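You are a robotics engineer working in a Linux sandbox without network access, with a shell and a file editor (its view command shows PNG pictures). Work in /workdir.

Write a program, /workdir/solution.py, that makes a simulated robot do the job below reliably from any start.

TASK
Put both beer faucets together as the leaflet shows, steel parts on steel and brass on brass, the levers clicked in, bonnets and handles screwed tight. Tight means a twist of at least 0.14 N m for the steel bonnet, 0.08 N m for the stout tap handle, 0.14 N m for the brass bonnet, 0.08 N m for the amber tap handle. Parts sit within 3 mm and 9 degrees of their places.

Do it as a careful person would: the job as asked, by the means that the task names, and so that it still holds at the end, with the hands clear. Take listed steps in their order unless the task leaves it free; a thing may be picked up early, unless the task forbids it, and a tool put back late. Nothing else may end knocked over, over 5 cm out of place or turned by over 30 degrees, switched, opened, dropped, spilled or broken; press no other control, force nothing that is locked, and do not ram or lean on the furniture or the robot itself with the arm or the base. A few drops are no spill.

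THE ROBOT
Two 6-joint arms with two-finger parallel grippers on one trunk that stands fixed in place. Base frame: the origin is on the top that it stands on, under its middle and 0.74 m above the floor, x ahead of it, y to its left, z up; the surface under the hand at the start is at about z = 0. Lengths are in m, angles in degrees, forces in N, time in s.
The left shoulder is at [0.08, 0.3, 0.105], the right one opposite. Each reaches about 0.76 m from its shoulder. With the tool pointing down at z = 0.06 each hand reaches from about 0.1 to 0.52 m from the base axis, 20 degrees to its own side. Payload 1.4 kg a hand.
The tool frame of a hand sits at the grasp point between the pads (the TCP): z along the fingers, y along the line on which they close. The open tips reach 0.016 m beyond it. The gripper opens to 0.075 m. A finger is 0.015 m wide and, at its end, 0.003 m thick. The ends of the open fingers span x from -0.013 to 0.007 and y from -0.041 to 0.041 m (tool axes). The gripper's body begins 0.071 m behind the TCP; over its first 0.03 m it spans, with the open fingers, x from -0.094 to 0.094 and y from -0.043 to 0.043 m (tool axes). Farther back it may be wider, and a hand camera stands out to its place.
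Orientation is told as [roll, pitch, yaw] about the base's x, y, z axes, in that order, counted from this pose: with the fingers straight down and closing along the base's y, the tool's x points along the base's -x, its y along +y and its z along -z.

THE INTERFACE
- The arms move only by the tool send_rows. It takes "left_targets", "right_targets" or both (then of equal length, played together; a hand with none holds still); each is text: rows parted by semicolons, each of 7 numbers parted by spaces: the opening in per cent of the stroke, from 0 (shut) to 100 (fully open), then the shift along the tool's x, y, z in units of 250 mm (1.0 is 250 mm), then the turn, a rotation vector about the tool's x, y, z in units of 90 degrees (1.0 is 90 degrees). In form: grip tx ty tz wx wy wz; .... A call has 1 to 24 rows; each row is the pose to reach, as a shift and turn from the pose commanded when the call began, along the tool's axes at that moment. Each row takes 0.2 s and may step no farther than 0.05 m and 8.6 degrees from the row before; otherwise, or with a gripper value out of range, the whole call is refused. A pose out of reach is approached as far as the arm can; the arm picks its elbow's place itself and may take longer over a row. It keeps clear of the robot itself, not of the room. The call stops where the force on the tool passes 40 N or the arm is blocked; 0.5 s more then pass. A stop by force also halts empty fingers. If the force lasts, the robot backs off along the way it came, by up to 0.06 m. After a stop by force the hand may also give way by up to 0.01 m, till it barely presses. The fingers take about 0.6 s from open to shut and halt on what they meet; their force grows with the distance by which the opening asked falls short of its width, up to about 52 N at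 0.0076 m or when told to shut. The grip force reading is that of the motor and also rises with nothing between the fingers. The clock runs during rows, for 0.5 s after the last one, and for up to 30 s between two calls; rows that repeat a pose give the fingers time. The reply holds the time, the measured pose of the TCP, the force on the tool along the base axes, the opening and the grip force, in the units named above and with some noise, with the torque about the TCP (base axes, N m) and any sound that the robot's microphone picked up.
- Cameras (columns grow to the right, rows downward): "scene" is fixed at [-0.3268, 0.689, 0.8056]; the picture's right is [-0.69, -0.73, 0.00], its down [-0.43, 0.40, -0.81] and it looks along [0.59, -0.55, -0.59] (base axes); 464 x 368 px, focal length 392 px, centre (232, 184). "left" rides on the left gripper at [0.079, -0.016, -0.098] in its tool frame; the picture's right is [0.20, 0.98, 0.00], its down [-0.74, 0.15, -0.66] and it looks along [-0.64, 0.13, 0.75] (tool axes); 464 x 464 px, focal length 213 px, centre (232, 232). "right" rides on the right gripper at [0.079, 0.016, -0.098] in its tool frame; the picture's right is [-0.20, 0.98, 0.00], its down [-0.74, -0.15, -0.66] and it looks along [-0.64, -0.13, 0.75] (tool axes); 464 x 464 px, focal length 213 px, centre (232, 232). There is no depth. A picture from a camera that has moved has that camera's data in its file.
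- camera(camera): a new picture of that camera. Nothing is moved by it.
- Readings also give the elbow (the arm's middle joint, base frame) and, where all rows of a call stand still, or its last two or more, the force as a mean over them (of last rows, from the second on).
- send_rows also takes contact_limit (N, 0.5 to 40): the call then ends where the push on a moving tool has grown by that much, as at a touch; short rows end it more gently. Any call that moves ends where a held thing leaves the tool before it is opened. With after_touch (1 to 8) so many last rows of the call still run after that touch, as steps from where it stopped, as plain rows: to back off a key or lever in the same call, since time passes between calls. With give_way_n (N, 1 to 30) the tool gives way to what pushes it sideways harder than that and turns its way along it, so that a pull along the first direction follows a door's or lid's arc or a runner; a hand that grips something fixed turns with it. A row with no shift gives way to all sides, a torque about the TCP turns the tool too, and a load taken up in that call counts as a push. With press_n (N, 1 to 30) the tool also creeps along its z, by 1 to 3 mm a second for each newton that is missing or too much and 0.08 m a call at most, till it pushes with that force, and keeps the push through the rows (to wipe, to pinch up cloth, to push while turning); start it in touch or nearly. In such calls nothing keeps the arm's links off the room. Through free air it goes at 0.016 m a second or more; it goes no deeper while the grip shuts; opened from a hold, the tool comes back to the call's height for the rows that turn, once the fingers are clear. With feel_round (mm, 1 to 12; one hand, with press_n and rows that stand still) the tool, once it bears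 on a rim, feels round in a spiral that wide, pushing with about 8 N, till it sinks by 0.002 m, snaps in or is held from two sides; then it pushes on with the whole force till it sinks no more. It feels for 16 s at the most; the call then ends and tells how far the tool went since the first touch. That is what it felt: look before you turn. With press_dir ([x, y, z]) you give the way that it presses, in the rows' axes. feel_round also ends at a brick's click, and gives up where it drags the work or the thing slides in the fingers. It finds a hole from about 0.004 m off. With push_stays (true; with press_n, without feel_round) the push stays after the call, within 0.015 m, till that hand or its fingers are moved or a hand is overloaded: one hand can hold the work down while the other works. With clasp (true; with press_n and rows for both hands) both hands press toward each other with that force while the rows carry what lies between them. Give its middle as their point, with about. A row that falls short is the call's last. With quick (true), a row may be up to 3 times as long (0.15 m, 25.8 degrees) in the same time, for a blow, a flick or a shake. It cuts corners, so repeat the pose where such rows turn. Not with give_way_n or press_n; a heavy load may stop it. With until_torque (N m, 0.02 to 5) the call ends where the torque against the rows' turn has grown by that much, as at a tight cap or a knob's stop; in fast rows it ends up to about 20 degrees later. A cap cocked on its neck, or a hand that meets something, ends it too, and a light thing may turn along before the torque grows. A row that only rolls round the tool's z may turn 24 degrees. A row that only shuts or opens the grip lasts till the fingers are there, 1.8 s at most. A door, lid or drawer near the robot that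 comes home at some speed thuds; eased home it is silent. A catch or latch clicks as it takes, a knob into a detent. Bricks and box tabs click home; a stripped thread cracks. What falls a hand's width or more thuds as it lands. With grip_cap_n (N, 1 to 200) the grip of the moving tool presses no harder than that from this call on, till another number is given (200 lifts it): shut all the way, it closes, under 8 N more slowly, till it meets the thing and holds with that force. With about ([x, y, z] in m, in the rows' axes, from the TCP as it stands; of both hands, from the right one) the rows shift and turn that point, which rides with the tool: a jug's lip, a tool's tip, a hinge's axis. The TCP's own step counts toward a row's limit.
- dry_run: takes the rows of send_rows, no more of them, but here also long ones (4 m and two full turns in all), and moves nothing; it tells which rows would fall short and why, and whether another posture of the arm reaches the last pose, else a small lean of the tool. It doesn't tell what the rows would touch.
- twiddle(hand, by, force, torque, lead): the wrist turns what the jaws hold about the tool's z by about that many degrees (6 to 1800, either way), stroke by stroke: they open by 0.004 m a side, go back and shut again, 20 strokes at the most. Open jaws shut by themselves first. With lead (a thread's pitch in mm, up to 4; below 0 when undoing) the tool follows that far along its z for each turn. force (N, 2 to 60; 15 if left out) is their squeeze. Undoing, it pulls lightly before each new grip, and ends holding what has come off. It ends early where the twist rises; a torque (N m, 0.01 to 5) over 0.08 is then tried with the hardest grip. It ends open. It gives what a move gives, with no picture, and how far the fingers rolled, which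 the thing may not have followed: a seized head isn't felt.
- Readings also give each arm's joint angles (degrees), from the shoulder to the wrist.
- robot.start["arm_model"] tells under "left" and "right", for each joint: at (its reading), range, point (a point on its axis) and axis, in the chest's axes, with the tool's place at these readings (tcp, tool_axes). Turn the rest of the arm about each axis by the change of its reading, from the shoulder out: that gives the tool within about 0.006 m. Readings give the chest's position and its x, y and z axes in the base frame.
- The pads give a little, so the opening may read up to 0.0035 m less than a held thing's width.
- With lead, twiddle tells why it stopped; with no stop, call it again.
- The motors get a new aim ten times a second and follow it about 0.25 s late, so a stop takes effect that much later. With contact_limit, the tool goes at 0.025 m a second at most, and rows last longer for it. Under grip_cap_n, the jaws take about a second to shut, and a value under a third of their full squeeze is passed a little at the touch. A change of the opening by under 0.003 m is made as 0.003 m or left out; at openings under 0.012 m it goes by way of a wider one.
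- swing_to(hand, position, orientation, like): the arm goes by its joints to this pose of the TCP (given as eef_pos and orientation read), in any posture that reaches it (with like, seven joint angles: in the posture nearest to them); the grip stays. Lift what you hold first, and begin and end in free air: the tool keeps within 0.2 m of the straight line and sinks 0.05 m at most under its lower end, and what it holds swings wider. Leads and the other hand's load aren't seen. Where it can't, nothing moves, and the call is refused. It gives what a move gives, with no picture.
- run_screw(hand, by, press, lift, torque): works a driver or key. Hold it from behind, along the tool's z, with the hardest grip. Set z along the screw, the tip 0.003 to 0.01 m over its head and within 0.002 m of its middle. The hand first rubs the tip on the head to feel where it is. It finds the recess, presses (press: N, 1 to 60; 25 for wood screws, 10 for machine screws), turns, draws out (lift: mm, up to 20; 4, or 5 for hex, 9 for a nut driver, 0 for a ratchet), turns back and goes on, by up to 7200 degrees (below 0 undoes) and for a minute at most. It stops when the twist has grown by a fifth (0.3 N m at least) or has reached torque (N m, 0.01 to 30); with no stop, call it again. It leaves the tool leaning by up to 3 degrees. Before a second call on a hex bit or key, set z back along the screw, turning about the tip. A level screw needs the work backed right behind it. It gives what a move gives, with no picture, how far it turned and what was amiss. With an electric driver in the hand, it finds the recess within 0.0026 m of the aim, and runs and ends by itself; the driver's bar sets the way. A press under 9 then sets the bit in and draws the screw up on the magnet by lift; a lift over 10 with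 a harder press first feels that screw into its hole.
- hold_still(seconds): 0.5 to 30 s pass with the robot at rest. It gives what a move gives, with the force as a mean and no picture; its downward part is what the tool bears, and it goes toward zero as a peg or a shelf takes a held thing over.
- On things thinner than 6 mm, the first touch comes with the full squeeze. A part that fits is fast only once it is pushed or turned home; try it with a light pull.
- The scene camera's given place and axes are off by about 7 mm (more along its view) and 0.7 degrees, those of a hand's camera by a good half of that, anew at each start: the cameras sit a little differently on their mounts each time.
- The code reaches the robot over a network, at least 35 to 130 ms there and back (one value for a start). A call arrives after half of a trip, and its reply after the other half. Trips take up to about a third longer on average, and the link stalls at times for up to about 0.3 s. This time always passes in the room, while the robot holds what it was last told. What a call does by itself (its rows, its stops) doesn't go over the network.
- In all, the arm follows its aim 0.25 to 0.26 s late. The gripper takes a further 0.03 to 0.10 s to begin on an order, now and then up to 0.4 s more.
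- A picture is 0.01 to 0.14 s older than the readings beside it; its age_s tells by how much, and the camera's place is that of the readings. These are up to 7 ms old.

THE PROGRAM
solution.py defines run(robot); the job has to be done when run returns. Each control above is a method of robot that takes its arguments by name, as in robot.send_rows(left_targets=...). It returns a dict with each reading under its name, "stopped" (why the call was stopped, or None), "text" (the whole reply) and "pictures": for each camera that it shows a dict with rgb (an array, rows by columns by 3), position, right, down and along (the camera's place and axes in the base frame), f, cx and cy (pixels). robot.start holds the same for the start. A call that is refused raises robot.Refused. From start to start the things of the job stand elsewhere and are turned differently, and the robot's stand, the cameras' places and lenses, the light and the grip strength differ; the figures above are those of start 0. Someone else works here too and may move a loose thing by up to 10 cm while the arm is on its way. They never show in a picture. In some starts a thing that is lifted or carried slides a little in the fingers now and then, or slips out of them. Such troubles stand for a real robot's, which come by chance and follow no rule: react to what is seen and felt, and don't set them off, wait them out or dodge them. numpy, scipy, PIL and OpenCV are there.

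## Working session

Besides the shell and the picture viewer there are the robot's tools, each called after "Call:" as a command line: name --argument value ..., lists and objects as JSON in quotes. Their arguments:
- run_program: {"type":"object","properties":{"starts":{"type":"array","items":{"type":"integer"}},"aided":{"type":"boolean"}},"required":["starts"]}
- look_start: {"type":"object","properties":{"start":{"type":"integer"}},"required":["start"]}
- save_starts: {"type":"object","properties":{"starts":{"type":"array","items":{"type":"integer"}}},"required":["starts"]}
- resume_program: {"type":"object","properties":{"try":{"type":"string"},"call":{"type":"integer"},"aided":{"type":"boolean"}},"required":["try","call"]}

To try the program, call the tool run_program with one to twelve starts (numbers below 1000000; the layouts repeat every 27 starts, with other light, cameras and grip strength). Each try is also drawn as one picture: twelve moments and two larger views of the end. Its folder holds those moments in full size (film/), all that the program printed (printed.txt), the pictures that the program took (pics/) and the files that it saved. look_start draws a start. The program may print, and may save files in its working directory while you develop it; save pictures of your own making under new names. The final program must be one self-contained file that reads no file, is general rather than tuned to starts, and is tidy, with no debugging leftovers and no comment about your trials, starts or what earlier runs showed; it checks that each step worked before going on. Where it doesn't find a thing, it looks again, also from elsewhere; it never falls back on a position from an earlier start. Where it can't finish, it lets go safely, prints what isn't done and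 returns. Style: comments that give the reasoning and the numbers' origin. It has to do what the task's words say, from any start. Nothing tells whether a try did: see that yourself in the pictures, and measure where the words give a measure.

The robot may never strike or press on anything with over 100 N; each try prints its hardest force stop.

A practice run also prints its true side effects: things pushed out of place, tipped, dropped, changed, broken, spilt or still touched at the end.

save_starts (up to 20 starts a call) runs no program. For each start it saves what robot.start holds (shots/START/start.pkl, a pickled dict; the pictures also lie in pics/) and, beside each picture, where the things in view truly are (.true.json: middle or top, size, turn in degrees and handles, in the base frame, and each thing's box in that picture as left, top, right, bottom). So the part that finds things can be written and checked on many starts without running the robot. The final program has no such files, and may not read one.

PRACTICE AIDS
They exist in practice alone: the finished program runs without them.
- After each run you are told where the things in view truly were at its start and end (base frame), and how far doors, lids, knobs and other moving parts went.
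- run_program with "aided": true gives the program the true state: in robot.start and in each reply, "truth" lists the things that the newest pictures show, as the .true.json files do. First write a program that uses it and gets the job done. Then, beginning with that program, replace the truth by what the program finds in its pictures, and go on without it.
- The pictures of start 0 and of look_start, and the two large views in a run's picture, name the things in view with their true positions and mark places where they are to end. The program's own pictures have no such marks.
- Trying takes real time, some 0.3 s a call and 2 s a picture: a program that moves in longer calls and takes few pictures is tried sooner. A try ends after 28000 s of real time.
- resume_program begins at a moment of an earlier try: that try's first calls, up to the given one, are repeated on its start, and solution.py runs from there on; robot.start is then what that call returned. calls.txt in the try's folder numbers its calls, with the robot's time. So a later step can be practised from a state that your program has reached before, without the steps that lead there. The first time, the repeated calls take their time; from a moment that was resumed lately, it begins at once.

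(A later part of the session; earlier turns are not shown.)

```bash
cd /workdir; cat src/j_job.py
```

```text
# ======================================================================================
# The job
# ======================================================================================

# Where to try next when a part catches on the mouth (mm; first along the hand's facing,
# the way that its camera judges worst). The fits and their chamfers allow about 1.3 mm.
OFFSETS = np.array([(0, 0), (1.8, 0), (-1.8, 0), (0, 1.8), (0, -1.8), (3.3, 1.2), (-3.3, -1.2),
                    (-2.7, 2), (2.7, -2), (1, 3.4), (-1, -3.4), (5, 0), (-5, 0)]) * MM


class Thread:
    """How a part is screwed on: holds to run it down, and holds for its last, firm turns.

    Those are made with `grip` and `load` (N; along the hand's facing and up), and have to
    meet `twist` (N m). The faucet takes the load at `pivot` above its rim.
    """

    def __init__(self, running_holds, firm_holds, grip, load, twist, pivot):
        self.running_holds, self.firm_holds, self.grip = running_holds, firm_holds, grip
        self.load, self.twist, self.pivot = np.array([load[0], 0, load[1]]), twist, pivot


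THREAD_LENGTH = 1120 * DEG  # both threads take three turns
BONNET_HOLDS = [Hold.from_end(lean * DEG, 4 * MM) for lean in (22, 15, 30)]
THREADS = {
    # The pads slip on a bonnet at 0.012 N m for each N of grip, which spares its thread.
    BONNET: Thread(BONNET_HOLDS, BONNET_HOLDS, 30, (0, -1.5), 0.19, 0),
    # A lever spins in its seat at about 0.06 N m, which is all that its handle then gets.
    # Leant on the bonnet it stands 0.016 N m more for each N; of the side load asked, half
    # goes into the give of hand and lever. The light pull lifts the handle off the collar, so
    # that the twist that the wrist feels is the thread's own.
    HANDLE: Thread([Hold.from_side(lean * DEG, 65 * MM, 9 * MM) for lean in (60, 50, 70, 85)],
                   [Hold.from_end(lean * DEG, 78 * MM) for lean in (32, 38, 45)],
                   52, (9, 3), 0.1, -11 * MM)}


class Job:
    def __init__(self, robot):
        self.scene = Scene(robot)
        self.room, self.arms = self.scene.room, self.scene.arms
        self.hands = Hands(self.scene)
        self.planner = self.hands.planner
        self.faucets = []

    def look_over(self):
        scene = self.scene
        views = scene.calibrate()
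        place, axes = stand_frame(scene.calibration.stand)
        self.faucets = [Faucet("steel", "stout", place + axes @ NECK_RIM),
                        Faucet("brass", "amber", place + axes @ (NECK_RIM * [1, -1, 1]))]
        scene.take_stock(scene.survey(TABLE_SPOTS, views))

    def part_for(self, kind, faucet):
        owner = {"seat": ("first", "second"), "cup": ("first", "second"), "handle": (faucet.beer,)}
        names = [f"{name} {kind}" for name in owner.get(kind, (faucet.metal,))]
        parts = [part for part in self.scene.parts if part.name in names and part.faucet in (None, faucet)]
        return min(parts, key=lambda part: -1 if part.faucet else np.inf if part.foot is None
                   else level_distance(part.foot, faucet.rim))

    def bring_over(self, faucet, screwed):
        """Carries the part in hand over its faucet. Gives the hand's facing there."""
        hands = self.hands
        arm, part, fitting = hands.arm, hands.part, FITTINGS[hands.part.shape]
        for _ in range(8):
            comfort = self.planner.ways_on(arm, hands.hold, part, faucet, hands.width)
            # The middle of a free range is the surest; a screw wants room to turn clockwise.
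            merit = sum(np.roll(np.maximum(comfort, 0), k) for k in range(-2, 9 if screwed else 3))
            k = np.where(comfort > 0, merit * np.sqrt(np.maximum(comfort, 0)), -1).argmax()
            if comfort[k] <= 0:
                break
            tcp, axes = hands.hold.tool(faucet.at(fitting.end + 4 * MM), FACINGS[k])
            arrived = hands.approach(arm, tcp, axes, (fitting.top - fitting.end + 11 * MM) * UP)
            hands.check_grip()
            if arrived:
                return FACINGS[k]
        raise Trouble(f"the {part.name} can't be brought over the {faucet.metal} faucet")

    def lower(self, faucet, facing):
        """Lowers the part in hand into the neck or over the lever, feeling for the opening."""
        hands = self.hands
        arm, fitting = hands.arm, FITTINGS[hands.part.shape]
        probe = min(7 * MM, fitting.mouth - fitting.end)

        def pose(height, offset):
            return hands.hold.tool(faucet.at(height) + turn(2, facing) @ np.r_[offset, 0], facing)

        def reached():
            return hands.hold.part_pose(arm)[0][2] - faucet.rim[2]

        def hover(height, offset):
            arm.glide(*pose(height + 3.5 * MM, offset), 3 * MM)
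            arm.settle(*pose(height + 3.5 * MM, offset), hands.hold.foot, 0.5 * MM)

        def sink(height, offset, enough, push):
            # Aiming 2.5 mm too low presses with about 1 N.
            arm.glide(*pose(height - 2.5 * MM, offset), 2 * MM)
            log("sink", offset / MM, turn(2, -facing) @ (hands.hold.part_pose(arm)[0] - faucet.rim) / MM)
            if reached() > enough:
                arm.play(arm.pushing(arm.motors_for(*pose(reached(), offset)), -push * UP) + DITHER)
                log("shake", turn(2, -facing) @ (hands.hold.part_pose(arm)[0] - faucet.rim) / MM)

        watched = hands.part.shape is HANDLE and hands.post_watch() and hands.watch()
        if fitting.mouth - fitting.end < 10 * MM and not watched:
            # So short a way in can only be told from a touch beside the opening.
            beside = np.array([0, 6 * MM])
            hover(fitting.top + 2 * MM, beside)
            sink(fitting.mouth - 3.5 * MM, beside, np.inf, 0)
            hands.note(hands.hold.slid(fitting.mouth - reached()))
            arm.shift(5 * MM * UP)
        depths, enough = [], 0.5 * probe
        for k in range(len(OFFSETS) + 1):
            if k == len(OFFSETS):
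                # A ring that stands out little from the fingertips can't sink far: go by the contrast.
                enough = max(max(depths) - 0.3 * MM, np.median(depths) + 0.7 * MM, 0.3 * probe)
            offset = OFFSETS[k if k < len(OFFSETS) else np.argmax(depths)]
            hover(fitting.mouth if k else fitting.top, offset)
            sink(fitting.mouth - probe, offset, fitting.mouth - enough, 2.5)
            # A handle pivots easily in the jaws, and may go down beside the lever.
            beside = (watched and hands.watch()
                      and level_distance(hands.hold.part_pose(arm)[0], faucet.rim) > 5 * MM)
            depths.append(0 if beside else fitting.mouth - reached())
            if depths[-1] > enough:
                break
            arm.shift((fitting.mouth + 4 * MM - reached()) * UP)
            hands.check_grip()
        else:
            raise Trouble(f"the {hands.part.name} won't go on")
        if fitting.end < fitting.mouth - probe:
            sink(fitting.end, OFFSETS[0], fitting.end + 2 * MM, 3.5)
        hands.check_grip()
        self.room.park(self.arms[-arm.side])

    def let_go(self, faucet, height):
        hands = self.hands
        arm, part, hold = hands.arm, hands.part, hands.hold
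        hands.forget()
        part.faucet = faucet
        self.scene.put(part, faucet.at(height))
        self.withdraw(arm, hold, hands.width + 10 * MM, faucet)

    def withdraw(self, arm, hold, opening, faucet):
        tcp, axes = arm.pose()
        tops = [part.foot[2] + part.shape.length for part in self.scene.parts if part.faucet is faucet]
        way = -40 * MM * axes[:, 2] if hold.lean > 40 * DEG else np.maximum(
            max(tops + [faucet.rim[2]]) + 25 * MM - tcp[2], 20 * MM) * unit(UP - axes[:, 2])
        self.hands.back_off(arm, opening, way)

    def regrip(self, part, holds, width, sweep, load=0 * UP, sink=0.0):
        """Sets open jaws round a part on a faucet. Gives the arm, the hold and the free facings.

        They span up to `sweep`, clockwise, and leave room to push with `load` and to `sink`.
        """
        faucet, height, opening = part.faucet, part.foot[2] - part.faucet.rim[2], width + 11 * MM
        for _ in range(8):
            options = []
            for arm in self.arms.values():
                for rank, hold in enumerate(holds):
                    heights = height + np.array([-sink, 4 * MM])
                    comfort = self.planner.at_faucet(arm, hold, faucet, heights, opening, [part.name])
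                    aims = arm.pushing(arm.motors_for(*hold.tool(part.foot, FACINGS)),
                                       turn(2, FACINGS) @ load)
                    comfort[joint_room(aims) < 3 * DEG] = -1
                    facings, ease = best_run(comfort, sweep)
                    nearness = level_distance(arm.pose()[0], faucet.rim) < 0.1
                    if len(facings) > 3:
                        options.append((len(facings) + 5 * ease - rank + 2 * nearness, arm, hold, facings))
            if not options:
                break
            _, arm, hold, facings = max(options, key=lambda option: option[0])
            middle = facings[len(facings) // 2]
            tcp, axes = hold.tool(part.foot, middle)
            if self.hands.approach(arm, tcp, axes, -45 * MM * axes[:, 2], opening):
                arm.glide(tcp, axes)
                arm.settle(tcp, axes, TIP_CORNERS.mean(0), 0.8 * MM)
                self.stroke(arm, hold, part.foot, middle, facings[0])
                return arm, hold, facings
        raise Trouble(f"no hand can get at the {part.name} on its faucet")

    def click(self, part):
        """Stands a lever upright in its neck, and presses it straight down till it snaps in."""
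        faucet, fitting = part.faucet, FITTINGS[LEVER]
        # It may have toppled by 25 degrees, its top by 20 mm; the jaws right it one way at a time.
        holds = [Hold.from_end(lean * DEG, 32 * MM) for lean in (22, 29, 36)]
        arm, hold, facings = self.regrip(part, holds, 45 * MM, 90 * DEG, [0, 0, -28], 12 * MM)
        opening = arm.opening
        arm.shut(10)
        arm.open(opening)
        self.stroke(arm, hold, part.foot, facings[0], facings[-1])
        arm.settle(*hold.tool(part.foot, facings[-1]), TIP_CORNERS.mean(0), 0.8 * MM)
        self.take_hold(arm, hold, part, 45)
        start, pushes = arm.motors.copy(), [0]
        arm.heard.clear()
        # The catch takes at 15 to 18 N.
        for push in (8, 12, 15, 18, 21, 24, 28):
            arm.play([arm.pushing(start, -force * UP) for force in np.linspace(pushes[-1], push, 4)])
            pushes.append(push)
            log("push", push, (hold.part_pose(arm)[0] - faucet.rim) / MM, arm.heard[-1])
            if "snap" in "".join(arm.heard):
                break
        clicked = "snap" in "".join(arm.heard)
        arm.relax()
        if clicked:
            self.scene.put(part, faucet.at(fitting.home))
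        self.withdraw(arm, hold, 24 * MM, faucet)
        if not clicked:
            raise Trouble(f"the {part.name} didn't click")

    def stroke(self, arm, hold, foot, first, last, load=0 * UP):
        """Swings the hand about a part's axis, from one facing to another."""
        facings = np.linspace(first, last, int(abs(last - first) / (5.5 * DEG)) + 2)[1:]
        arm.trace(*hold.tool(foot, facings), turn(2, facings) @ load)

    def take_hold(self, arm, hold, part, force):
        """Shuts the jaws on a part on a faucet, which has to be there."""
        faucet, width = part.faucet, width_at(part.shape, hold)
        arm.shut(force)
        if not grips(arm, width):
            self.withdraw(arm, hold, width + 12 * MM, faucet)
            part.faucet = None
            raise Lost(part, "has left its faucet", faucet.rim)

    def run_down(self, part, angle):
        """Turns a part down its thread by this angle, with a grip so light that it slips at the end."""
        thread = THREADS[part.shape]
        arm, hold, facings = self.regrip(part, thread.running_holds, 2 * part.shape.radius, 150 * DEG)
        opening = arm.opening
        while True:
            self.take_hold(arm, hold, part, 20)
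            self.stroke(arm, hold, part.foot, facings[0], facings[-1], -1.5 * UP)
            angle -= facings[0] - facings[-1]
            log(f"left {angle / DEG:.0f} width {arm.width / MM:.1f}", arm.heard[-1])
            arm.play([arm.motors_for(*hold.tool(part.foot, facings[-1]))] * 2, opening)
            if angle < 0:
                break
            self.stroke(arm, hold, part.foot, facings[-1], facings[0])
        self.withdraw(arm, hold, opening, part.faucet)

    def tighten(self, part):
        """Gives a part short firm turns; tells whether it stood the twist through two of them."""
        thread = THREADS[part.shape]
        arm, hold, facings = self.regrip(part, thread.firm_holds, 2 * part.shape.radius, 45 * DEG,
                                         thread.load)
        opening, stops, twists = arm.opening, np.linspace(facings[0], facings[-1], 7), []

        def felt_stroke(load):
            felt = []
            for first, last in zip(stops, stops[1:]):
                self.stroke(arm, hold, part.foot, first, last, load)
                felt.append(arm.twist(part.faucet.at(thread.pivot), last))
            return np.mean(felt[1:])

        while True:
            # The same stroke with open jaws tells how much of the reading is the joints' friction.
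            idle = felt_stroke(0 * UP)
            self.stroke(arm, hold, part.foot, facings[-1], facings[0])
            self.take_hold(arm, hold, part, thread.grip)
            arm.lean_on(turn(2, facings[0]) @ thread.load)
            twists.append(felt_stroke(thread.load) - idle)
            log("twists", np.array(twists), f"idle {idle:.2f} {arm.name} lean {hold.lean / DEG:.0f}", facings[[0, -1]] / DEG, "".join(arm.heard[-8:]))
            hook("twist", self, part)
            tight = np.sum(np.array(twists) > thread.twist) >= 2
            # A thread that has turned so freely twice is far from its end.
            if tight or len(twists) == (4 if max(twists) > 0.7 * thread.twist else 2):
                break
            arm.relax()
            arm.open(opening)
            self.stroke(arm, hold, part.foot, facings[-1], facings[0])
        self.withdraw(arm, hold, opening, part.faucet)
        return tight

    def straighten(self, part):
        """Stands a handle upright: its lever stays wherever it is left within some 3 degrees."""
        arm, hold, facings = self.regrip(part, THREADS[HANDLE].running_holds, 2 * HANDLE.radius, 90 * DEG)
        opening, ends = arm.opening, facings[[0, -1]]
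        for _ in range(3):
            # The jaws centre it along one line at a time, and the camera judges one at a time.
            for before, facing in (ends[[0, 0]], ends):
                self.stroke(arm, hold, part.foot, before, facing)
                self.take_hold(arm, hold, part, 15)
                arm.settle(*hold.tool(part.foot, facing), TIP_CORNERS.mean(0), 0.6 * MM)
                arm.open(opening)
            views = [arm.look()]
            self.stroke(arm, hold, part.foot, ends[1], ends[0])
            views.append(arm.look())
            foot, axis, _ = part.fit(views, part.foot, UP, 1.5 * MM, 2 * DEG, (8, 5, 3, 2, 1.5),
                                     by_paint=False)
            off = level_distance(foot + HANDLE.length / 2 * axis, part.foot)
            log(f"straight {off / MM:.1f}", (foot - part.foot) / MM, axis / DEG, _)
            hook("straight", self, part, views, foot, axis)
            if off < 1.6 * MM:
                break
        self.withdraw(arm, hold, opening, part.faucet)
        if off > 3 * MM:
            raise Trouble(f"the {part.name} stands {off / MM:.0f} mm off")

    def screw(self, part):
        """Screws a part that stands on its thread tight."""
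        faucet, fitting = part.faucet, FITTINGS[part.shape]
        self.scene.put(part, faucet.at((fitting.end + fitting.home) / 2))
        for angle in (THREAD_LENGTH, np.pi, 2 * np.pi, THREAD_LENGTH):
            self.run_down(part, angle)
            self.scene.put(part, faucet.at(fitting.home))
            if self.tighten(part):
                return
        raise Trouble(f"the {part.name} won't come tight")

    def place(self, part, faucet):
        self.hands.fetch(part, faucet)
        fitting = FITTINGS[part.shape]
        facing = self.bring_over(faucet, part.shape is HANDLE)
        hook("over", self, faucet)
        self.lower(faucet, facing)
        if part.shape is HANDLE:
            self.start_thread(faucet, facing)
        self.let_go(faucet, fitting.end if part.shape in (LEVER, BONNET, HANDLE) else fitting.home)

    def start_thread(self, faucet, facing):
        """Turns the handle in hand as far as there is room, so that it stands when let go."""
        hands = self.hands
        comfort = self.planner.ways_on(hands.arm, hands.hold, hands.part, faucet, hands.width)
        ahead = np.roll(comfort, -1 - abs(FACINGS - facing).argmin())[::-1]
        room = np.argmin(np.r_[ahead[1:9] > 0.12, False]) * 7.5 * DEG
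        self.stroke(hands.arm, hands.hold, faucet.at(FITTINGS[HANDLE].end), facing, facing - room, -2 * UP)

    def search(self, kind, faucet):
        """The part for this step. If it isn't known where, looks again, also under the rods."""
        scene = self.scene
        if self.part_for(kind, faucet).foot is None:
            scene.take_stock(scene.survey(TABLE_SPOTS))
        # A rod that lies on another part is raised by it.
        for rod in sorted((part for part in scene.loose_parts() if part.is_rod),
                          key=lambda rod: rod.shape.radius + scene.support(rod.middle()) - rod.middle()[2]):
            if self.part_for(kind, faucet).foot is None and rod.foot is not None:
                place = rod.middle()
                if self.hands.move_aside(rod):
                    scene.look_round(place)
        part = self.part_for(kind, faucet)
        if part.foot is None:
            raise Trouble(f"the {part.name} can't be found")
        return part

    def fit(self, kind, faucet):
        """Does one step of the leaflet on one faucet, or what is left of it."""
        part = self.search(kind, faucet)
        if part.faucet is None:
            self.place(part, faucet)
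        if part.shape is LEVER:
            self.click(part)
        if part.shape in THREADS:
            self.screw(part)

    def finish(self, faucet):
        """Leaves a faucet's handle upright; comes last, when no more work can nudge it."""
        if self.part_for("handle", faucet).faucet is None:
            self.fit("handle", faucet)
        self.straighten(self.part_for("handle", faucet))

    def insist(self, step, *arguments):
        """Tries a step till it is done, clearing up after each mishap. Tells whether it is."""
        for _ in range(6):
            try:
                if self.hands.part:
                    self.hands.get_free()
                step(*arguments)
                return True
            except Trouble as trouble:
                print(f"Mishap: {trouble}.")
                hook("mishap", self, trouble)
                self.recover(trouble)
        return False

    def recover(self, trouble):
        """Empties and frees both hands, and looks for a part that got lost."""
        for _ in range(3):
            try:
                self.hands.get_free()
                if isinstance(trouble, Lost):
                    self.scene.put(trouble.part, None)
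                    self.scene.look_round(trouble.place)
                return
            except Trouble as further:
                print(f"Mishap: {further}.")
                trouble = further if isinstance(further, Lost) else trouble


def best_run(comfort, sweep):
    """The longest clockwise run of free FACINGS within `sweep`, and its least comfort."""
    count = round(sweep / (7.5 * DEG)) + 1
    runs = [np.roll(comfort[::-1], k + 1)[:count] for k in range(len(comfort))]
    runs = [run[:np.argmin(np.r_[run > 0.12, False])] for run in runs]
    k = max(range(len(runs)), key=lambda k: (len(runs[k]), runs[k].min(initial=1), runs[k].sum()))
    return FACINGS[k] - 7.5 * DEG * np.arange(len(runs[k])), runs[k].min(initial=1)


def width_at(shape, hold):
    """How wide a part is where the pads take it."""
    return 2 * shape.radius_at(hold.gap() + np.arange(0, 15, 3) * MM).max()
```

```bash
cd /workdir; cat src/i_hands.py src/k_run.py
```

```text
# ======================================================================================
# Taking parts and putting them down
# ======================================================================================

class Lost(Trouble):
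    """A part isn't where it was thought to be, or something unknown lies beside it."""

    def __init__(self, part, how, place):
        super().__init__(f"the {part.name} {how}")
        self.part, self.place = part, place


def grips(arm, width):
    """Whether the shut jaws are as wide as the part; the pads give by up to 3.5 mm."""
    return -3.7 * MM < arm.width - width < 2.5 * MM


class Hands:
    def __init__(self, scene):
        self.scene, self.room, self.arms = scene, scene.room, scene.arms
        self.planner = Planner(scene)
        self.arm = self.part = self.hold = self.width = None  # of the part in hand

    def approach(self, arm, tcp, axes, way_back, opening=None, near=()):
        """Goes to a pose short of this one, and tells whether the robot would go on to it.

        It also has to be willing to go to the shifts of that pose that are listed in `near`.
        """
        self.room.park(self.arms[-arm.side])
        ways = np.array([way_back, 0 * UP, *near])
        short, *goals = arm.motors_for(tcp + ways, np.array([axes] * len(ways)))
        try:
            refused = arm.balks_at([short, *goals], opening)
            if refused is None or abs(refused - goals[0]).max() > abs(short - goals).max():
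                self.room.travel(arm, short, opening)
                if arm.balks_at(goals) is None:
                    return True
        except Trouble as trouble:
            log(trouble)
        log("spurned", goals[0] / DEG)
        self.planner.spurn(arm, tcp, axes)
        return False

    def inspect(self, arm, part):
        """Takes a close look at a part, which has to bear it out. Gives the views."""
        self.room.park(self.arms[-arm.side])
        views = self.scene.close_views(arm, part)
        if views and not self.scene.refit(part, views, either_way=True):
            part.doubts.append(part.middle())
            raise Lost(part, "isn't where it was seen", part.middle())
        return views

    def take(self, part, arm, faucet):
        """Picks a part up; with a faucet, in a way that suits it. Tells whether there was one."""
        scene = self.scene
        views = self.inspect(arm, part)
        untried = (pick for pick in self.planner.picks(part, [arm], faucet)
                   if not self.planner.is_spurned(arm, arm.motors_for(*pick.tool(part))))
        for pick in itertools.islice(untried, 40):
            # The touch on the table aims 8 mm deeper than the pick.
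            if self.approach(arm, *pick.tool(part), pick.way_out, pick.opening, [-8 * MM * UP, RAISE * UP]):
                break
        else:
            return False
        views.append(scene.look(arm))
        if not scene.refit(part, views):
            raise Lost(part, "was moved", part.middle())
        try:
            self.reach_down(part, pick, views)
            arm.shut(FITTINGS[part.shape].force)
            if not grips(arm, pick.width):
                raise Lost(part, f"wasn't in the jaws ({arm.width / MM:.1f} mm)", part.middle())
        except Trouble:
            self.planner.spurn(arm, *pick.tool(part))
            self.back_off(arm, pick.opening, RAISE * UP)
            self.back_off(arm, pick.opening, pick.way_out - RAISE * UP)
            raise
        self.arm, self.part, self.width = arm, part, arm.width
        self.note(Hold.on(arm, part.foot, part.axis))
        scene.put(part, None)
        arm.shift(RAISE * UP)
        arm.shift(pick.way_out - RAISE * UP)
        self.check_hold()
        return True

    def reach_down(self, part, pick, views):
        """Brings the open jaws round a part. The table, where it is felt, corrects its height."""
        arm, scene = pick.arm, self.scene
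        tcp, axes = pick.tool(part)
        arm.glide(tcp + RAISE * UP, axes, 6 * MM)
        arm.settle(tcp + RAISE * UP, axes, TIP_CORNERS.mean(0), 1.5 * MM)
        tips = np.concatenate([on_finger(TIP_CORNERS, finger, pick.opening) for finger in (-1, 1)])
        under = tcp + tips @ axes.T
        ground = scene.support(part.middle())
        level = (self.room.distance(under * [1, 1, 0] + (ground + 5 * MM) * UP, [part.name]).min() > 4 * MM
                 and all(abs(scene.support(point) - ground) < 1 * MM for point in under))
        if level and part.lowest() < ground + 3.5 * MM:
            arm.glide(tcp - (under[:, 2].min() - part.lowest() + 4.5 * MM) * UP, axes, 2.5 * MM)
            now, now_axes = arm.pose()
            felt = (now + tips @ now_axes.T)[:, 2].min()
            log(f"felt {felt / MM:.1f} seen {part.lowest() / MM:.1f}")
            if felt > part.lowest() + 4.5 * MM:
                raise Lost(part, "has something in the way beside it", part.middle())
            scene.put(part, part.foot + (felt - part.lowest()) * UP, part.axis)
            if not part.is_rod:
                scene.refit(part, views, (3, 2, 1.5), felt)
            tcp, axes = pick.tool(part)
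        arm.glide(tcp, axes, 2.5 * MM)
        arm.settle(tcp, axes, TIP_CORNERS.mean(0), 0.7 * MM)

    def back_off(self, arm, opening, way):
        """Sets the jaws' opening and draws them away, as far as the arm reaches."""
        arm.relax()
        arm.open(opening)
        tcp, axes = arm.pose()
        ends = tcp + np.linspace(1, 0.1, 10)[:, None] * way
        reachable = joint_room(arm.motors_for(ends, np.array([axes] * 10))) > 2 * DEG
        if reachable.any():
            with contextlib.suppress(OutOfReach):
                arm.glide(ends[reachable.argmax()], axes, 6 * MM)

    def note(self, hold):
        self.hold, self.arm.load = hold, hold.balls(self.part.shape)

    def forget(self):
        self.arm.load = NO_LOAD
        self.arm = self.part = self.hold = None

    def check_grip(self):
        if self.arm.width < self.width - 3 * MM:
            lost = Lost(self.part, "slipped out", self.hold.part_pose(self.arm)[0])
            self.forget()
            raise lost

    def check_hold(self):
        """Looks how far the part has slid in the jaws. One camera can't tell how it leans."""
        arm, part = self.arm, self.part
        self.check_grip()
        view = self.scene.look(arm)
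        view.blocked[:] = 0
        foot, axis, contrasts = part.fit([view], *self.hold.part_pose(arm), [1 * MM, 0.3 * MM, 1 * MM],
                                         0, (6, 4, 3, 2, 1.5), arm.pose()[1])
        hold = Hold.on(arm, foot, axis)
        log("hold", (hold.foot - self.hold.foot) / MM, contrasts)
        hook("hold", self, view, hold)
        if contrasts[0] > FOUND:
            self.note(hold)

    def post_watch(self):
        """Brings the other hand's camera beside the rod in hand; tells whether it got there."""
        room, watcher = self.room, self.arms[-self.arm.side]
        foot, axis = self.hold.part_pose(self.arm)
        target, across = foot + 0.4 * self.part.shape.length * axis, self.arm.pose()[1][:, 1]
        for farthest in (0.22, 0.32):
            postures, eyes = room.viewpoints(watcher, target, (farthest - 0.1, farthest),
                                             (45 * DEG, 90 * DEG), 20000, 0.03)
            aside = abs(unit(eyes - target) @ across)
            usable = (room.in_sight(watcher, postures, eyes, foot) & (aside > 0.45)
                      & ((eyes - target) @ self.arm.pose()[1][:, 2] > -0.05))
            merit = aside - 3 * np.linalg.norm(eyes - target, axis=1)
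            log("watch", len(postures), usable.sum(), merit[usable].max(initial=-9))
            if room.visit(watcher, postures[usable], merit[usable]):
                return True
        return False

    def watch(self):
        """Finds with both hands' cameras how the rod sits in the jaws; tells whether it shows."""
        arm = self.arm
        self.check_grip()
        tcp, axes = arm.pose()
        own, other = arm.look(), self.arms[-arm.side].look()
        other.blocked |= other.silhouette([
            tcp + on_finger(piece, finger, arm.width) @ axes.T
            for piece in FINGER_PIECES + [GRIPPER_BODY] for finger in (-1, 1)])
        foot, axis, contrasts = self.part.seek([own, other], *self.hold.part_pose(arm), axes)
        hold = Hold.on(arm, foot, axis, centred=False)
        log("watched", (hold.foot - self.hold.foot) / MM, f"{(hold.lean - self.hold.lean) / DEG:.1f} bank {hold.bank / DEG:.1f}", contrasts)
        hook("watch", self, [own, other], hold)
        if contrasts[1] > 0.45:
            self.note(hold)
        return contrasts[1] > 0.45

    def set_aside(self, faucet=None):
        """Puts the part in hand on the bare mat; with a faucet, where it can be taken there."""
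        arm, part, hold, opening = self.arm, self.part, self.hold, self.width + 13 * MM
        for foot, axis, spin in self.planner.resting_places(arm, part, hold, opening, faucet):
            tcp, axes = hold.tool(foot, spin, part_frame(axis))
            arrived = self.approach(arm, tcp, axes, LIFT * UP)
            self.check_grip()
            if arrived:
                break
        else:
            raise Trouble(f"there is no room to put the {part.name} down")
        arm.glide(tcp + 6 * MM * UP, axes, 6 * MM)
        arm.glide(tcp - 2 * MM * UP, axes, 2 * MM)
        self.scene.put(part, hold.part_pose(arm)[0] * [1, 1, 0] + foot[2] * UP, axis)
        self.forget()
        self.back_off(arm, opening, LIFT * UP)

    def get_free(self):
        """After a mishap: puts down what is carried, and draws back from whatever is near."""
        if self.part:
            self.check_grip()
            foot = self.hold.part_pose(self.arm)[0]
            # Straight up frees it from a neck or a lever.
            self.back_off(self.arm, 0.0, (LIFT if foot[2] < 0.1 else STEM * MM + 25 * MM) * UP)
            self.set_aside()
        for arm in self.arms.values():
            if self.room.clearance(arm, arm.motors)[0] < 8 * MM:
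                self.back_off(arm, max(arm.opening, arm.width + 10 * MM), -40 * MM * arm.pose()[1][:, 2])

    def move_aside(self, part):
        """Takes a part out of another's way; tells whether a hand could get at it."""
        for pick in self.planner.picks(part, self.arms.values())[:1]:
            if self.take(part, pick.arm, None):
                self.set_aside()
                return True
        return False

    def make_room(self, part):
        """Sees to it that a part can be taken: by a closer look, or by moving a neighbour."""
        arms, planner = self.arms.values(), self.planner
        self.inspect(min(arms, key=lambda arm: level_distance(arm_foot(arm.side), part.foot)), part)
        if planner.picks(part, arms):
            return
        near = [other for other in self.scene.loose_parts()
                if other is not part and level_distance(other.middle(), part.middle()) < 0.13]
        near.sort(key=lambda other: (not planner.picks(part, arms, ignore=[other.name]),
                                     min(solid.distance(part.middle()) for solid in other.solids())))
        if not (planner.picks(part, arms, ignore=[other.name for other in near])
                and any(self.move_aside(other) for other in near)):
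            part.doubts.append(part.middle())
            raise Lost(part, "is where no hand can get at it", part.middle())

    def fetch(self, part, faucet):
        """Ends with the part in hand, held so that it can be brought to the faucet."""
        for _ in range(6):
            onward = faucet
            picks = self.planner.picks(part, self.arms.values(), faucet)
            if not picks or picks[0].merit < 0.15:
                aside = self.planner.picks(part, self.arms.values())
                if aside and (not picks or aside[0].merit > picks[0].merit + 0.25):
                    picks, onward = aside, None
            log(part.name, *[f"{pick.arm.name} lean {pick.hold.lean / DEG:.0f} merit {pick.merit:.2f}" for pick in picks[:1]], "" if onward else "aside")
            if not picks:
                self.make_room(part)
            elif self.take(part, picks[0].arm, onward):
                if onward:
                    return
                self.set_aside(faucet)
        raise Trouble(f"the {part.name} can't be taken in a way that suits its faucet")


LEAFLET = ("seat", "lever", "cup", "bonnet", "collar", "handle")  # each on both faucets in turn


def run(robot):
    job, undone = Job(robot), {}
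    if not job.insist(job.look_over):
        print("Not done: nothing is fitted, as the table couldn't be made out.")
    for kind in LEAFLET:
        for faucet in job.faucets:
            if faucet in undone or not job.insist(job.fit, kind, faucet):
                undone.setdefault(faucet, []).append(kind)
    for faucet in job.faucets:
        if faucet not in undone and not job.insist(job.finish, faucet):
            undone[faucet] = ["standing the handle upright"]
    for arm in job.arms.values():
        job.insist(job.room.park, arm)
    for faucet in job.faucets:
        print(f"Not done on the {faucet.metal} faucet: {', '.join(undone[faucet])}." if faucet in undone
              else f"The {faucet.metal} faucet is put together.")
```

```bash
cd /workdir; cat src/d_arm.py
```

```text
# ======================================================================================
# One arm: its calibrated model, its moves and its camera
# ======================================================================================

STROKE = 0.075
ROW_SHIFT, ROW_TURN = 0.04, 8 * DEG  # a little under the interface's limits for one row

# What self-calibration estimates for each arm, and how large each error may be: the
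# camera's mount (shift, turn), the joints' zeros, the foot (shift, tilt), the links' give.
MOUNT, ZEROS, FOOT_SHIFT, FOOT_TILT, GIVE = (slice(0, 6), slice(6, 12), slice(12, 15),
                                             slice(15, 17), slice(17, 23))
ERROR_SPREAD = np.r_[[4 * MM] * 3, [0.4 * DEG] * 3, [2 * DEG] * 6, [2.5 * MM] * 3,
                     [1 * DEG] * 2, [0.1] * 6]
# Half the play in each gear: a link trails its motor by this much. What then remains
# unexplained in a single pose is JOINT_NOISE.
PLAY = np.array([0.125, 0.03, 0.02, 0.02, 0.045, 0.025]) * DEG
JOINT_NOISE = np.array([0.07, 0.025, 0.03, 0.035, 0.035, 0.025]) * DEG
# Friction holds a motor this far short of its aim.
FRICTION = np.array([0.25, 0.42, 0.42, 0.36, 0.38, 0.25]) * DEG
# A swing that dies away leaves each joint in the middle of its friction band.
DITHER = np.outer([1, -1, 0.9, -0.8, 0.7, -0.6, 0.4, 0], [0.7, 1, -1, 1, -1, 0.7]) * 0.55 * DEG
STIFFNESS = np.array([80.0, 80.0, 80.0, 10.0, 10.0, 10.0])  # N m per radian behind the aim
TORQUE_NOISE = np.array([0.25, 0.35, 0.35, 0.03, 0.03, 0.02])  # N m, from sticking and slipping
NO_LOAD = np.zeros((0, 4))


class Trouble(Exception):
    """A step went wrong; the caller may try again another way."""


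class OutOfReach(Trouble):
    """The arm can't take a pose, or the robot won't let it."""


def true_pose(side, motors, errors, trail=0.0):
    """Where the tool truly is at these motor angles."""
    q = motors + errors[ZEROS] + sag(side, motors) * (1 + errors[GIVE]) + trail
    tcp, axes = forward(side, q)
    tilt, foot = from_rotvec(np.r_[errors[FOOT_TILT], 0]), arm_foot(side) * [1, 1, 0]
    return (tcp - foot) @ tilt.T + foot + errors[FOOT_SHIFT], tilt @ axes


def true_camera(side, motors, errors, trail=0.0):
    tcp, axes = true_pose(side, motors, errors, trail)
    place, turned = camera_mount(side, errors[MOUNT])
    return tcp + axes @ place, axes @ turned


class Arm:
    def __init__(self, robot, side):
        self.robot, self.side = robot, side
        self.name = "left" if side > 0 else "right"
        self.errors = np.zeros(len(ERROR_SPREAD))
        self.trail = np.zeros(6)
        self.motors = None
        self.read(robot.start)
        self.aim = self.motors.copy()
        self.adrift = False  # whether the robot's own aim may differ from that one
        self.opening = STROKE
        self.refused = np.zeros((0, 6))  # postures in which the robot would meet itself
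        self.load = NO_LOAD  # balls that cover a held thing, in the tool frame
        self.heard = []

    def read(self, reply):
        told = Rotation.from_euler("xyz", reply[self.name + "_orientation"], degrees=True)
        motors = inverse(self.side, np.array(reply[self.name + "_eef_pos"], float),
                         told.as_matrix() @ FINGERS_DOWN)
        if not np.isfinite(motors).all():
            motors = np.delete(reply[self.name + "_joint angles"], 2) * DEG
        if self.motors is not None:
            self.trail = np.clip(self.trail - (motors - self.motors), -PLAY, PLAY)
        self.motors, self.reply = motors, reply
        self.width = reply[self.name + "_grip_width"]
        self.force = np.array(reply[self.name + "_wrist_force"], float)

    def pose(self):
        return true_pose(self.side, self.motors, self.errors, self.trail)

    def motors_for(self, tcp, axes):
        """Motor angles that truly bring the tool to these poses; NaN where out of reach."""
        tilt = from_rotvec(np.r_[self.errors[FOOT_TILT], 0])
        foot = arm_foot(self.side) * [1, 1, 0]
        q = inverse(self.side, (tcp - foot - self.errors[FOOT_SHIFT]) @ tilt + foot, tilt.T @ axes)
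        q = q - self.errors[ZEROS]
        return q - sag(self.side, q - sag(self.side, q)) * (1 + self.errors[GIVE])

    def rows(self, aims, opening):
        origin, origin_axes = forward(self.side, self.aim)
        tcps, axes = forward(self.side, aims)
        turns = to_rotvec(origin_axes.T @ axes)
        for k in range(1, len(turns)):
            if np.linalg.norm(turns[k] - turns[k - 1]) > np.pi:  # go on past half a turn
                turns[k] -= 2 * np.pi * unit(turns[k])
        rows = np.c_[np.full(len(aims), 100 * np.clip(opening / STROKE, 0, 1)),
                     (tcps - origin) @ origin_axes / 0.25, turns / (np.pi / 2)]
        return {self.name + "_targets": "; ".join(" ".join(f"{value:.6f}" for value in row)
                                                  for row in rows)}

    def balks_at(self, path, opening=None):
        """The first posture on this path that the robot would refuse to take, or None."""
        knots = np.r_[[self.aim], path]
        lengths = np.r_[0, np.cumsum(abs(np.diff(knots, axis=0)).max(1) + 1e-6)]
        count = int(np.clip(lengths[-1] / (6 * DEG), 1, 24 - len(path)))
        stops = np.union1d(np.linspace(0, lengths[-1], count + 1), lengths)[1:]
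        aims = np.stack([np.interp(stops, lengths, joint) for joint in knots.T], 1)
        try:
            rows = self.rows(aims, self.opening if opening is None else opening)
            row = re.search(r"fall short: row (\d+)", self.robot.dry_run(**rows)["text"])
        except self.robot.Refused:
            return None  # too long to be tried at once; the move itself will tell
        return aims[int(row.group(1)) - 1] if row else None

    def play(self, aims, opening=None, **options):
        """Sends motor aims as rows, one each. Gives the reason for a stop, or None."""
        aims = np.atleast_2d(aims)
        if opening is not None:
            self.opening = opening
        for first in range(0, len(aims), 24):
            batch = aims[first:first + 24]
            try:
                reply = self.robot.send_rows(**self.rows(batch, self.opening), **options)
            except self.robot.Refused as refusal:
                raise Trouble(f"a move was refused ({refusal})") from refusal
            for aim in batch:
                # Follow each motor through its friction to know on which side the play lies.
                motors = np.clip(self.motors, aim - FRICTION, aim + FRICTION)
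                self.trail = np.clip(self.trail - (motors - self.motors), -PLAY, PLAY)
                self.motors = motors
            self.read(reply)
            self.heard.append(str(reply.get("heard", "")))
            fell_short = next((key for key in reply if "out of reach" in key), None)
            if reply["stopped"] or fell_short:
                self.aim, self.adrift = self.motors.copy(), bool(fell_short)
                return reply["stopped"] or fell_short
            self.aim = batch[-1].copy()
        return None

    def follow(self, path, opening=None, pace=1.0, rest=1, **options):
        """Moves through these motor angles, in rows no longer than `pace` times the limit."""
        aims, last = [], self.aim
        for goal in np.atleast_2d(path):
            tcps, axes = forward(self.side, np.linspace(last, goal, 21))
            turns = np.linalg.norm(to_rotvec(axes[:-1].transpose(0, 2, 1) @ axes[1:]), axis=1)
            shifts = np.linalg.norm(np.diff(tcps, axis=0), axis=1)
            count = int(np.ceil(20 * max(shifts.max() / ROW_SHIFT, turns.max() / ROW_TURN) / pace))
            aims += list(np.linspace(last, goal, max(count, 1) + 1)[1:])
            last = goal
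        return self.play(aims + [last] * rest, opening, **options)

    def pushing(self, motors, force):
        """Aims that make the fingertips push with this force (a vector) at these motor angles."""
        tcps, axes = forward(self.side, motors[..., None, :] + 1e-6 * np.eye(7, 6, -1))
        work = ((tcps + 0.015 * axes[..., 2]) * force[..., None, :]).sum(-1)
        return motors + (work[..., 1:] - work[..., :1]) / 1e-6 / STIFFNESS

    def trace(self, tcps, axes, force=0 * UP):
        """Moves through close poses, each motor's aim leading by as much as friction holds it."""
        path = self.motors_for(tcps, axes)
        lead = FRICTION * np.clip(np.diff(np.r_[[self.motors], path], axis=0) / (0.04 * DEG), -1, 1)
        aims = self.pushing(path, force) + lead
        if joint_room(aims).min() < 0:
            raise OutOfReach(f"a pose is out of the {self.name} hand's reach")
        stop = self.play(aims)
        if stop:
            raise (OutOfReach if "out of reach" in stop else Trouble)(
                f"the {self.name} hand was stopped: {stop}")

    def glide(self, tcp, axes, step=4 * MM):
        """Moves along a straight line, by `step` (and 0.6 degrees for each mm of it) a row."""
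        start, start_axes = true_pose(self.side, self.motors, self.errors)
        spin = to_rotvec(axes @ start_axes.T)
        count = int(max(np.linalg.norm(tcp - start), np.linalg.norm(spin) / DEG / 0.6 * MM) / step) + 1
        share = np.arange(1, count + 1)[:, None] / count
        self.trace(start + share * (tcp - start), from_rotvec(share * spin) @ start_axes)

    def shift(self, way):
        tcp, axes = self.pose()
        self.glide(tcp + way, axes)

    def settle(self, tcp, axes, point, tolerance):
        """Shakes the joints loose till a point of the tool frame is where this pose puts it."""
        goal, bias = self.motors_for(tcp, axes), np.zeros(6)
        for attempt in range(6):
            now, now_axes = self.pose()
            if np.linalg.norm((now - tcp + (now_axes - axes) @ point) * [1, 1, 0.5]) < tolerance:
                break
            if attempt:
                bias -= 0.5 * (self.motors - goal)
            self.play(goal + bias + DITHER * (-1)**attempt)

    def find_aim(self):
        """Lets the free arm come to rest on the robot's aim, which a move that fell short left unknown."""
        rests, self.adrift = [], False
        for swing in (DITHER, -DITHER):
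            self.play(self.aim + swing)
            rests.append(self.motors)
        self.aim = np.mean(rests, 0)

    def twist(self, pivot, facing):
        """The hand's clockwise twist (N m) about the upright through a pivot, friction included.

        The joints' torques are split into forces through the pivot, a moment that tips the hand
        toward its facing, and the twist. Nothing tips it much sideways.
        """
        tcps, axes = true_pose(self.side, self.motors + 1e-6 * np.eye(7, 6, -1), self.errors)
        shifts = tcps[1:] + axes[1:] @ ((pivot - tcps[0]) @ axes[0]) - pivot
        spins = to_rotvec(axes[1:] @ axes[0].T) @ turn(2, facing)
        slopes = np.c_[shifts, spins] / 1e-6 / TORQUE_NOISE[:, None]
        torques = STIFFNESS * (self.aim - self.motors) / TORQUE_NOISE
        spread = np.array([20, 20, 20, 0.03, 1, 1])
        return -np.linalg.solve(slopes.T @ slopes + np.diag(spread**-2), slopes.T @ torques)[5]

    def lean_on(self, force):
        """Builds up a push on what the hand holds or touches."""
        self.play(np.linspace(self.aim, self.pushing(self.motors, force), 7)[1:])

    def relax(self):
        """Takes the push off whatever the hand touches, so that it won't jump when let go."""
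        self.follow([self.motors], pace=0.5)

    def open(self, opening):
        self.play([self.aim] * 2, opening)

    def shut(self, force):
        self.play([self.aim] * 2, 0.0, grip_cap_n=force)

    def look(self):
        """A new picture of the hand camera, posed by the calibrated model."""
        return self.posed(self.robot.camera(camera=self.name)["pictures"][self.name])

    def posed(self, picture):
        view = View(picture)
        view.side, view.motors, view.trail = self.side, self.motors.copy(), self.trail.copy()
        view.opening = self.width
        return self.repose(view)

    def repose(self, view):
        view.place, view.axes = true_camera(self.side, view.motors, self.errors, view.trail)
        view.blocked = gripper_mask(view, camera_mount(self.side, self.errors[MOUNT]), view.opening)
        return view


# ======================================================================================
# The room: what stands where, and paths that keep clear of it
# ======================================================================================

LITTER = 30 * MM  # nothing loose is higher than a lying handle (28 mm)


class Room:
    def __init__(self, arms):
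        self.arms = arms
        self.solids = {"robot": robot_solids()}
        self.random = np.random.default_rng(0)

    def distance(self, points, ignore=(), beyond=0.05):
        """Distance of points from the nearest solid; exact only up to `beyond`."""
        flat = points.reshape(-1, 3)
        nearest = np.full(len(flat), beyond + 0.1)
        for name, solids in self.solids.items():
            for solid in solids if name not in ignore else ():
                extent = (abs(solid.axes) @ solid.half[[0, -2, -1]]) + solid.pad + beyond
                near = np.flatnonzero(abs(flat[:, 0] - solid.middle[0]) < extent[0])
                near = near[(abs(flat[near, 1:] - solid.middle[1:]) < extent[1:]).all(1)]
                nearest[near] = np.minimum(nearest[near], solid.distance(flat[near]))
        return nearest.reshape(points.shape[:-1])

    def balls(self, arm, motors, opening=None, load=None):
        hand = hand_balls(arm.side, max(arm.opening, arm.width) if opening is None else opening)
        hand = np.concatenate([hand, arm.load if load is None else load])
        tcp, axes = true_pose(arm.side, motors, arm.errors)
        links, radii = link_balls(arm.side, motors)
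        places = tcp[..., None, :] + hand[:, :3] @ axes.swapaxes(-1, -2)
        return np.concatenate([links, places], -2), np.r_[radii, hand[:, 3]]

    def clearance(self, arm, motors, opening=None, load=None, ignore=(), working=False):
        """The least gap between the arm, with what it holds, and all else, for each posture.

        On its way the arm keeps above whatever may lie about. While `working` its fingertips
        may reach the table, and the other arm is taken to be out of the way.
        """
        motors = np.atleast_2d(motors)
        gaps = np.full(len(motors), -1.0)
        usable = joint_room(motors) > 0.7 * DEG
        if not usable.any():
            return gaps
        places, radii = self.balls(arm, motors[usable], opening, load)
        # The upper arm stands on its foot, so it counts only as an obstacle for the hand.
        upper, lower, hand = slice(0, 4), slice(4, None), slice(8, None)
        floor = np.where(radii < 5 * MM, -5 * MM, 0) if working else np.full(len(radii), LITTER)
        gap = np.minimum(self.distance(places[:, lower], ignore, 0.09),
                         places[:, lower, 2] - floor[lower])
        own = np.linalg.norm(places[:, hand, None] - places[:, None, upper], axis=-1)
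        gap = np.minimum((gap - radii[lower]).min(1),
                         (own - radii[hand, None] - radii[upper]).min((1, 2)))
        gap = np.minimum(gap, (guard_gap(arm.side, motors[usable]) + 8 * MM) / (4 if working else 1))
        for posture in arm.refused:
            gap = np.minimum(gap, 0.25 * (np.linalg.norm(motors[usable] - posture, axis=1) - 5 * DEG))
        other = self.arms[-arm.side]
        theirs, their_radii = self.balls(other, other.motors)
        if working:
            theirs, their_radii = theirs[:1], their_radii[:1]
        squares = ((places**2).sum(-1)[..., None] + (theirs**2).sum(-1) - 2 * places @ theirs.T)
        apart = (np.sqrt(np.maximum(squares, 0)) - their_radii).min(-1) - radii
        # The robot keeps its arms apart by itself, and would cut a move short to do so.
        gaps[usable] = np.minimum(gap, apart.min(1) - 0.015)
        return gaps

    def route(self, arm, goal, margin=0.015):
        """Way points in motor angles from the arm's place to the goal (RRT-Connect)."""
        ends = np.clip([arm.aim, goal], JOINT_MIN + 1 * DEG, JOINT_MAX - 1 * DEG)
        # An end that lies close to something may be left no closer than it is.
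        end_gaps = np.minimum(self.clearance(arm, ends), margin) - 1.5 * MM

        def free(a, b):
            steps = np.linspace(a, b, int(abs(b - a).max() / (1.5 * DEG)) + 2)
            away = abs(steps[:, None] - ends).max(-1)
            needed = np.minimum(end_gaps + 0.05 * np.maximum(away - 2 * DEG, 0), margin).min(1)
            return all((self.clearance(arm, steps[k::4]) >= needed[k::4]).all()
                       for k in (2, 0, 1, 3) if k < len(steps))

        if free(*ends):
            return [goal]
        trees = [([end], [None]) for end in ends]
        low = np.maximum(np.minimum(ends.min(0), [-20 * DEG] * 6) - 25 * DEG, JOINT_MIN)
        high = np.minimum(ends.max(0) + 25 * DEG, JOINT_MAX)
        low[2:5] = np.maximum(ends.min(0)[2:5] - 45 * DEG, JOINT_MIN[2:5])
        for attempt in range(1500):
            target = self.random.uniform(low, high)
            reached = []
            for nodes, parents in trees if attempt % 2 else trees[::-1]:
                nearest = int(np.linalg.norm(np.array(nodes) - target, axis=1).argmin())
                if not reached:
                    way = target - nodes[nearest]
                    stride = self.random.uniform(5, 30) * DEG
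                    target = nodes[nearest] + way * min(1, stride / abs(way).max())
                if not free(nodes[nearest], target):
                    break
                nodes.append(target)
                parents.append(nearest)
                reached.append(target)
            if len(reached) == 2:
                break
        else:
            raise Trouble("no free way for the arm")
        halves = []
        for nodes, parents in trees:
            at, half = len(nodes) - 1, []
            while at is not None:
                half.append(nodes[at])
                at = parents[at]
            halves.append(half)
        path, short = halves[0][::-1] + halves[1][1:], []
        while len(path) > 1:
            skip = next(k for k in range(len(path) - 1, 0, -1) if k == 1 or free(path[0], path[k]))
            path = path[skip:]
            short.append(path[0])
        return short

    def travel(self, arm, goal, opening=None, pace=1.0):
        """Moves to the goal. The robot keeps more room to itself than the balls do, so ask it."""
        if opening is not None:
            arm.opening = opening
        arm.refused = arm.refused[:0]
        try:
            for _ in range(8):
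                path = self.route(arm, goal)
                refused = arm.balks_at(path)
                if refused is None:
                    break
                if abs(refused - goal).max() < 4 * DEG:
                    raise Trouble("the arm would meet the robot there")
                arm.refused = np.r_[arm.refused, [refused]]
            else:
                raise Trouble("no way past the robot itself")
        finally:
            arm.refused = arm.refused[:0]
        stop = arm.follow(path, pace=pace)
        if stop:
            raise Trouble(f"the {arm.name} arm was stopped on its way: {stop}")
        if arm.adrift:
            arm.find_aim()

    def viewpoints(self, arm, target, distances, slants, count=4000, margin=0.02, spot=(232, 125)):
        """Free postures from which the hand camera has the target near a pixel clear of the jaws.

        `slants` bound the ray's angle from straight down. Gives motor angles and camera places.
        """
        facing = self.random.uniform(-np.pi, np.pi, count)
        slant = self.random.uniform(*slants, count)
        rays = heading(facing) * np.sin(slant)[:, None] - UP * np.cos(slant)[:, None]
        eyes = target - rays * self.random.uniform(*distances, (count, 1))
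        place, turned = camera_mount(arm.side, arm.errors[MOUNT])
        in_tool = axes_about(turned @ [(spot[0] - 232) / 213, (spot[1] - 232) / 213, 1])
        spin = self.random.uniform(-np.pi, np.pi, count)
        axes = turn(2, facing) @ turn(1, np.pi - slant) @ turn(2, spin) @ in_tool.T
        motors = arm.motors_for(eyes - axes @ place, axes)
        keep = np.flatnonzero((joint_room(motors) > 4 * DEG) & (abs(motors[:, 4] - np.pi / 2) < 1.15))
        keep = keep[:300]
        keep = keep[self.clearance(arm, motors[keep]) > margin]
        return motors[keep], eyes[keep]

    def in_sight(self, arm, motors, eyes, target, ignore=()):
        """Whether neither a solid nor the arm itself stands between each eye and the target."""
        rays = eyes[:, None] + np.linspace(0.1, 0.93, 16)[:, None] * (target - eyes)[:, None]
        places, radii = link_balls(arm.side, motors)
        own = np.linalg.norm(rays[:, :, None] - places[:, None, :8], axis=-1) - radii[:8]
        return (self.distance(rays, ignore).min(1) > 2 * MM) & (own.min((1, 2)) > 0)

    def visit(self, arm, postures, merit):
        """Goes to the best of these postures that can be reached; tells whether there was one."""
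        for k in np.argsort(-merit)[:4]:
            try:
                self.travel(arm, postures[k])
                return True
            except Trouble:
                continue
        return False

    def park(self, arm):
        """Takes the hand to its own side, above the boards and short of the cards."""
        goal = arm.motors_for(np.array([0.28, 0.36 * arm.side, 0.2]),
                              tool_axes(10 * DEG * arm.side, 30 * DEG))
        if abs(arm.motors - goal).max() > 3 * DEG:
            self.travel(arm, goal)
```

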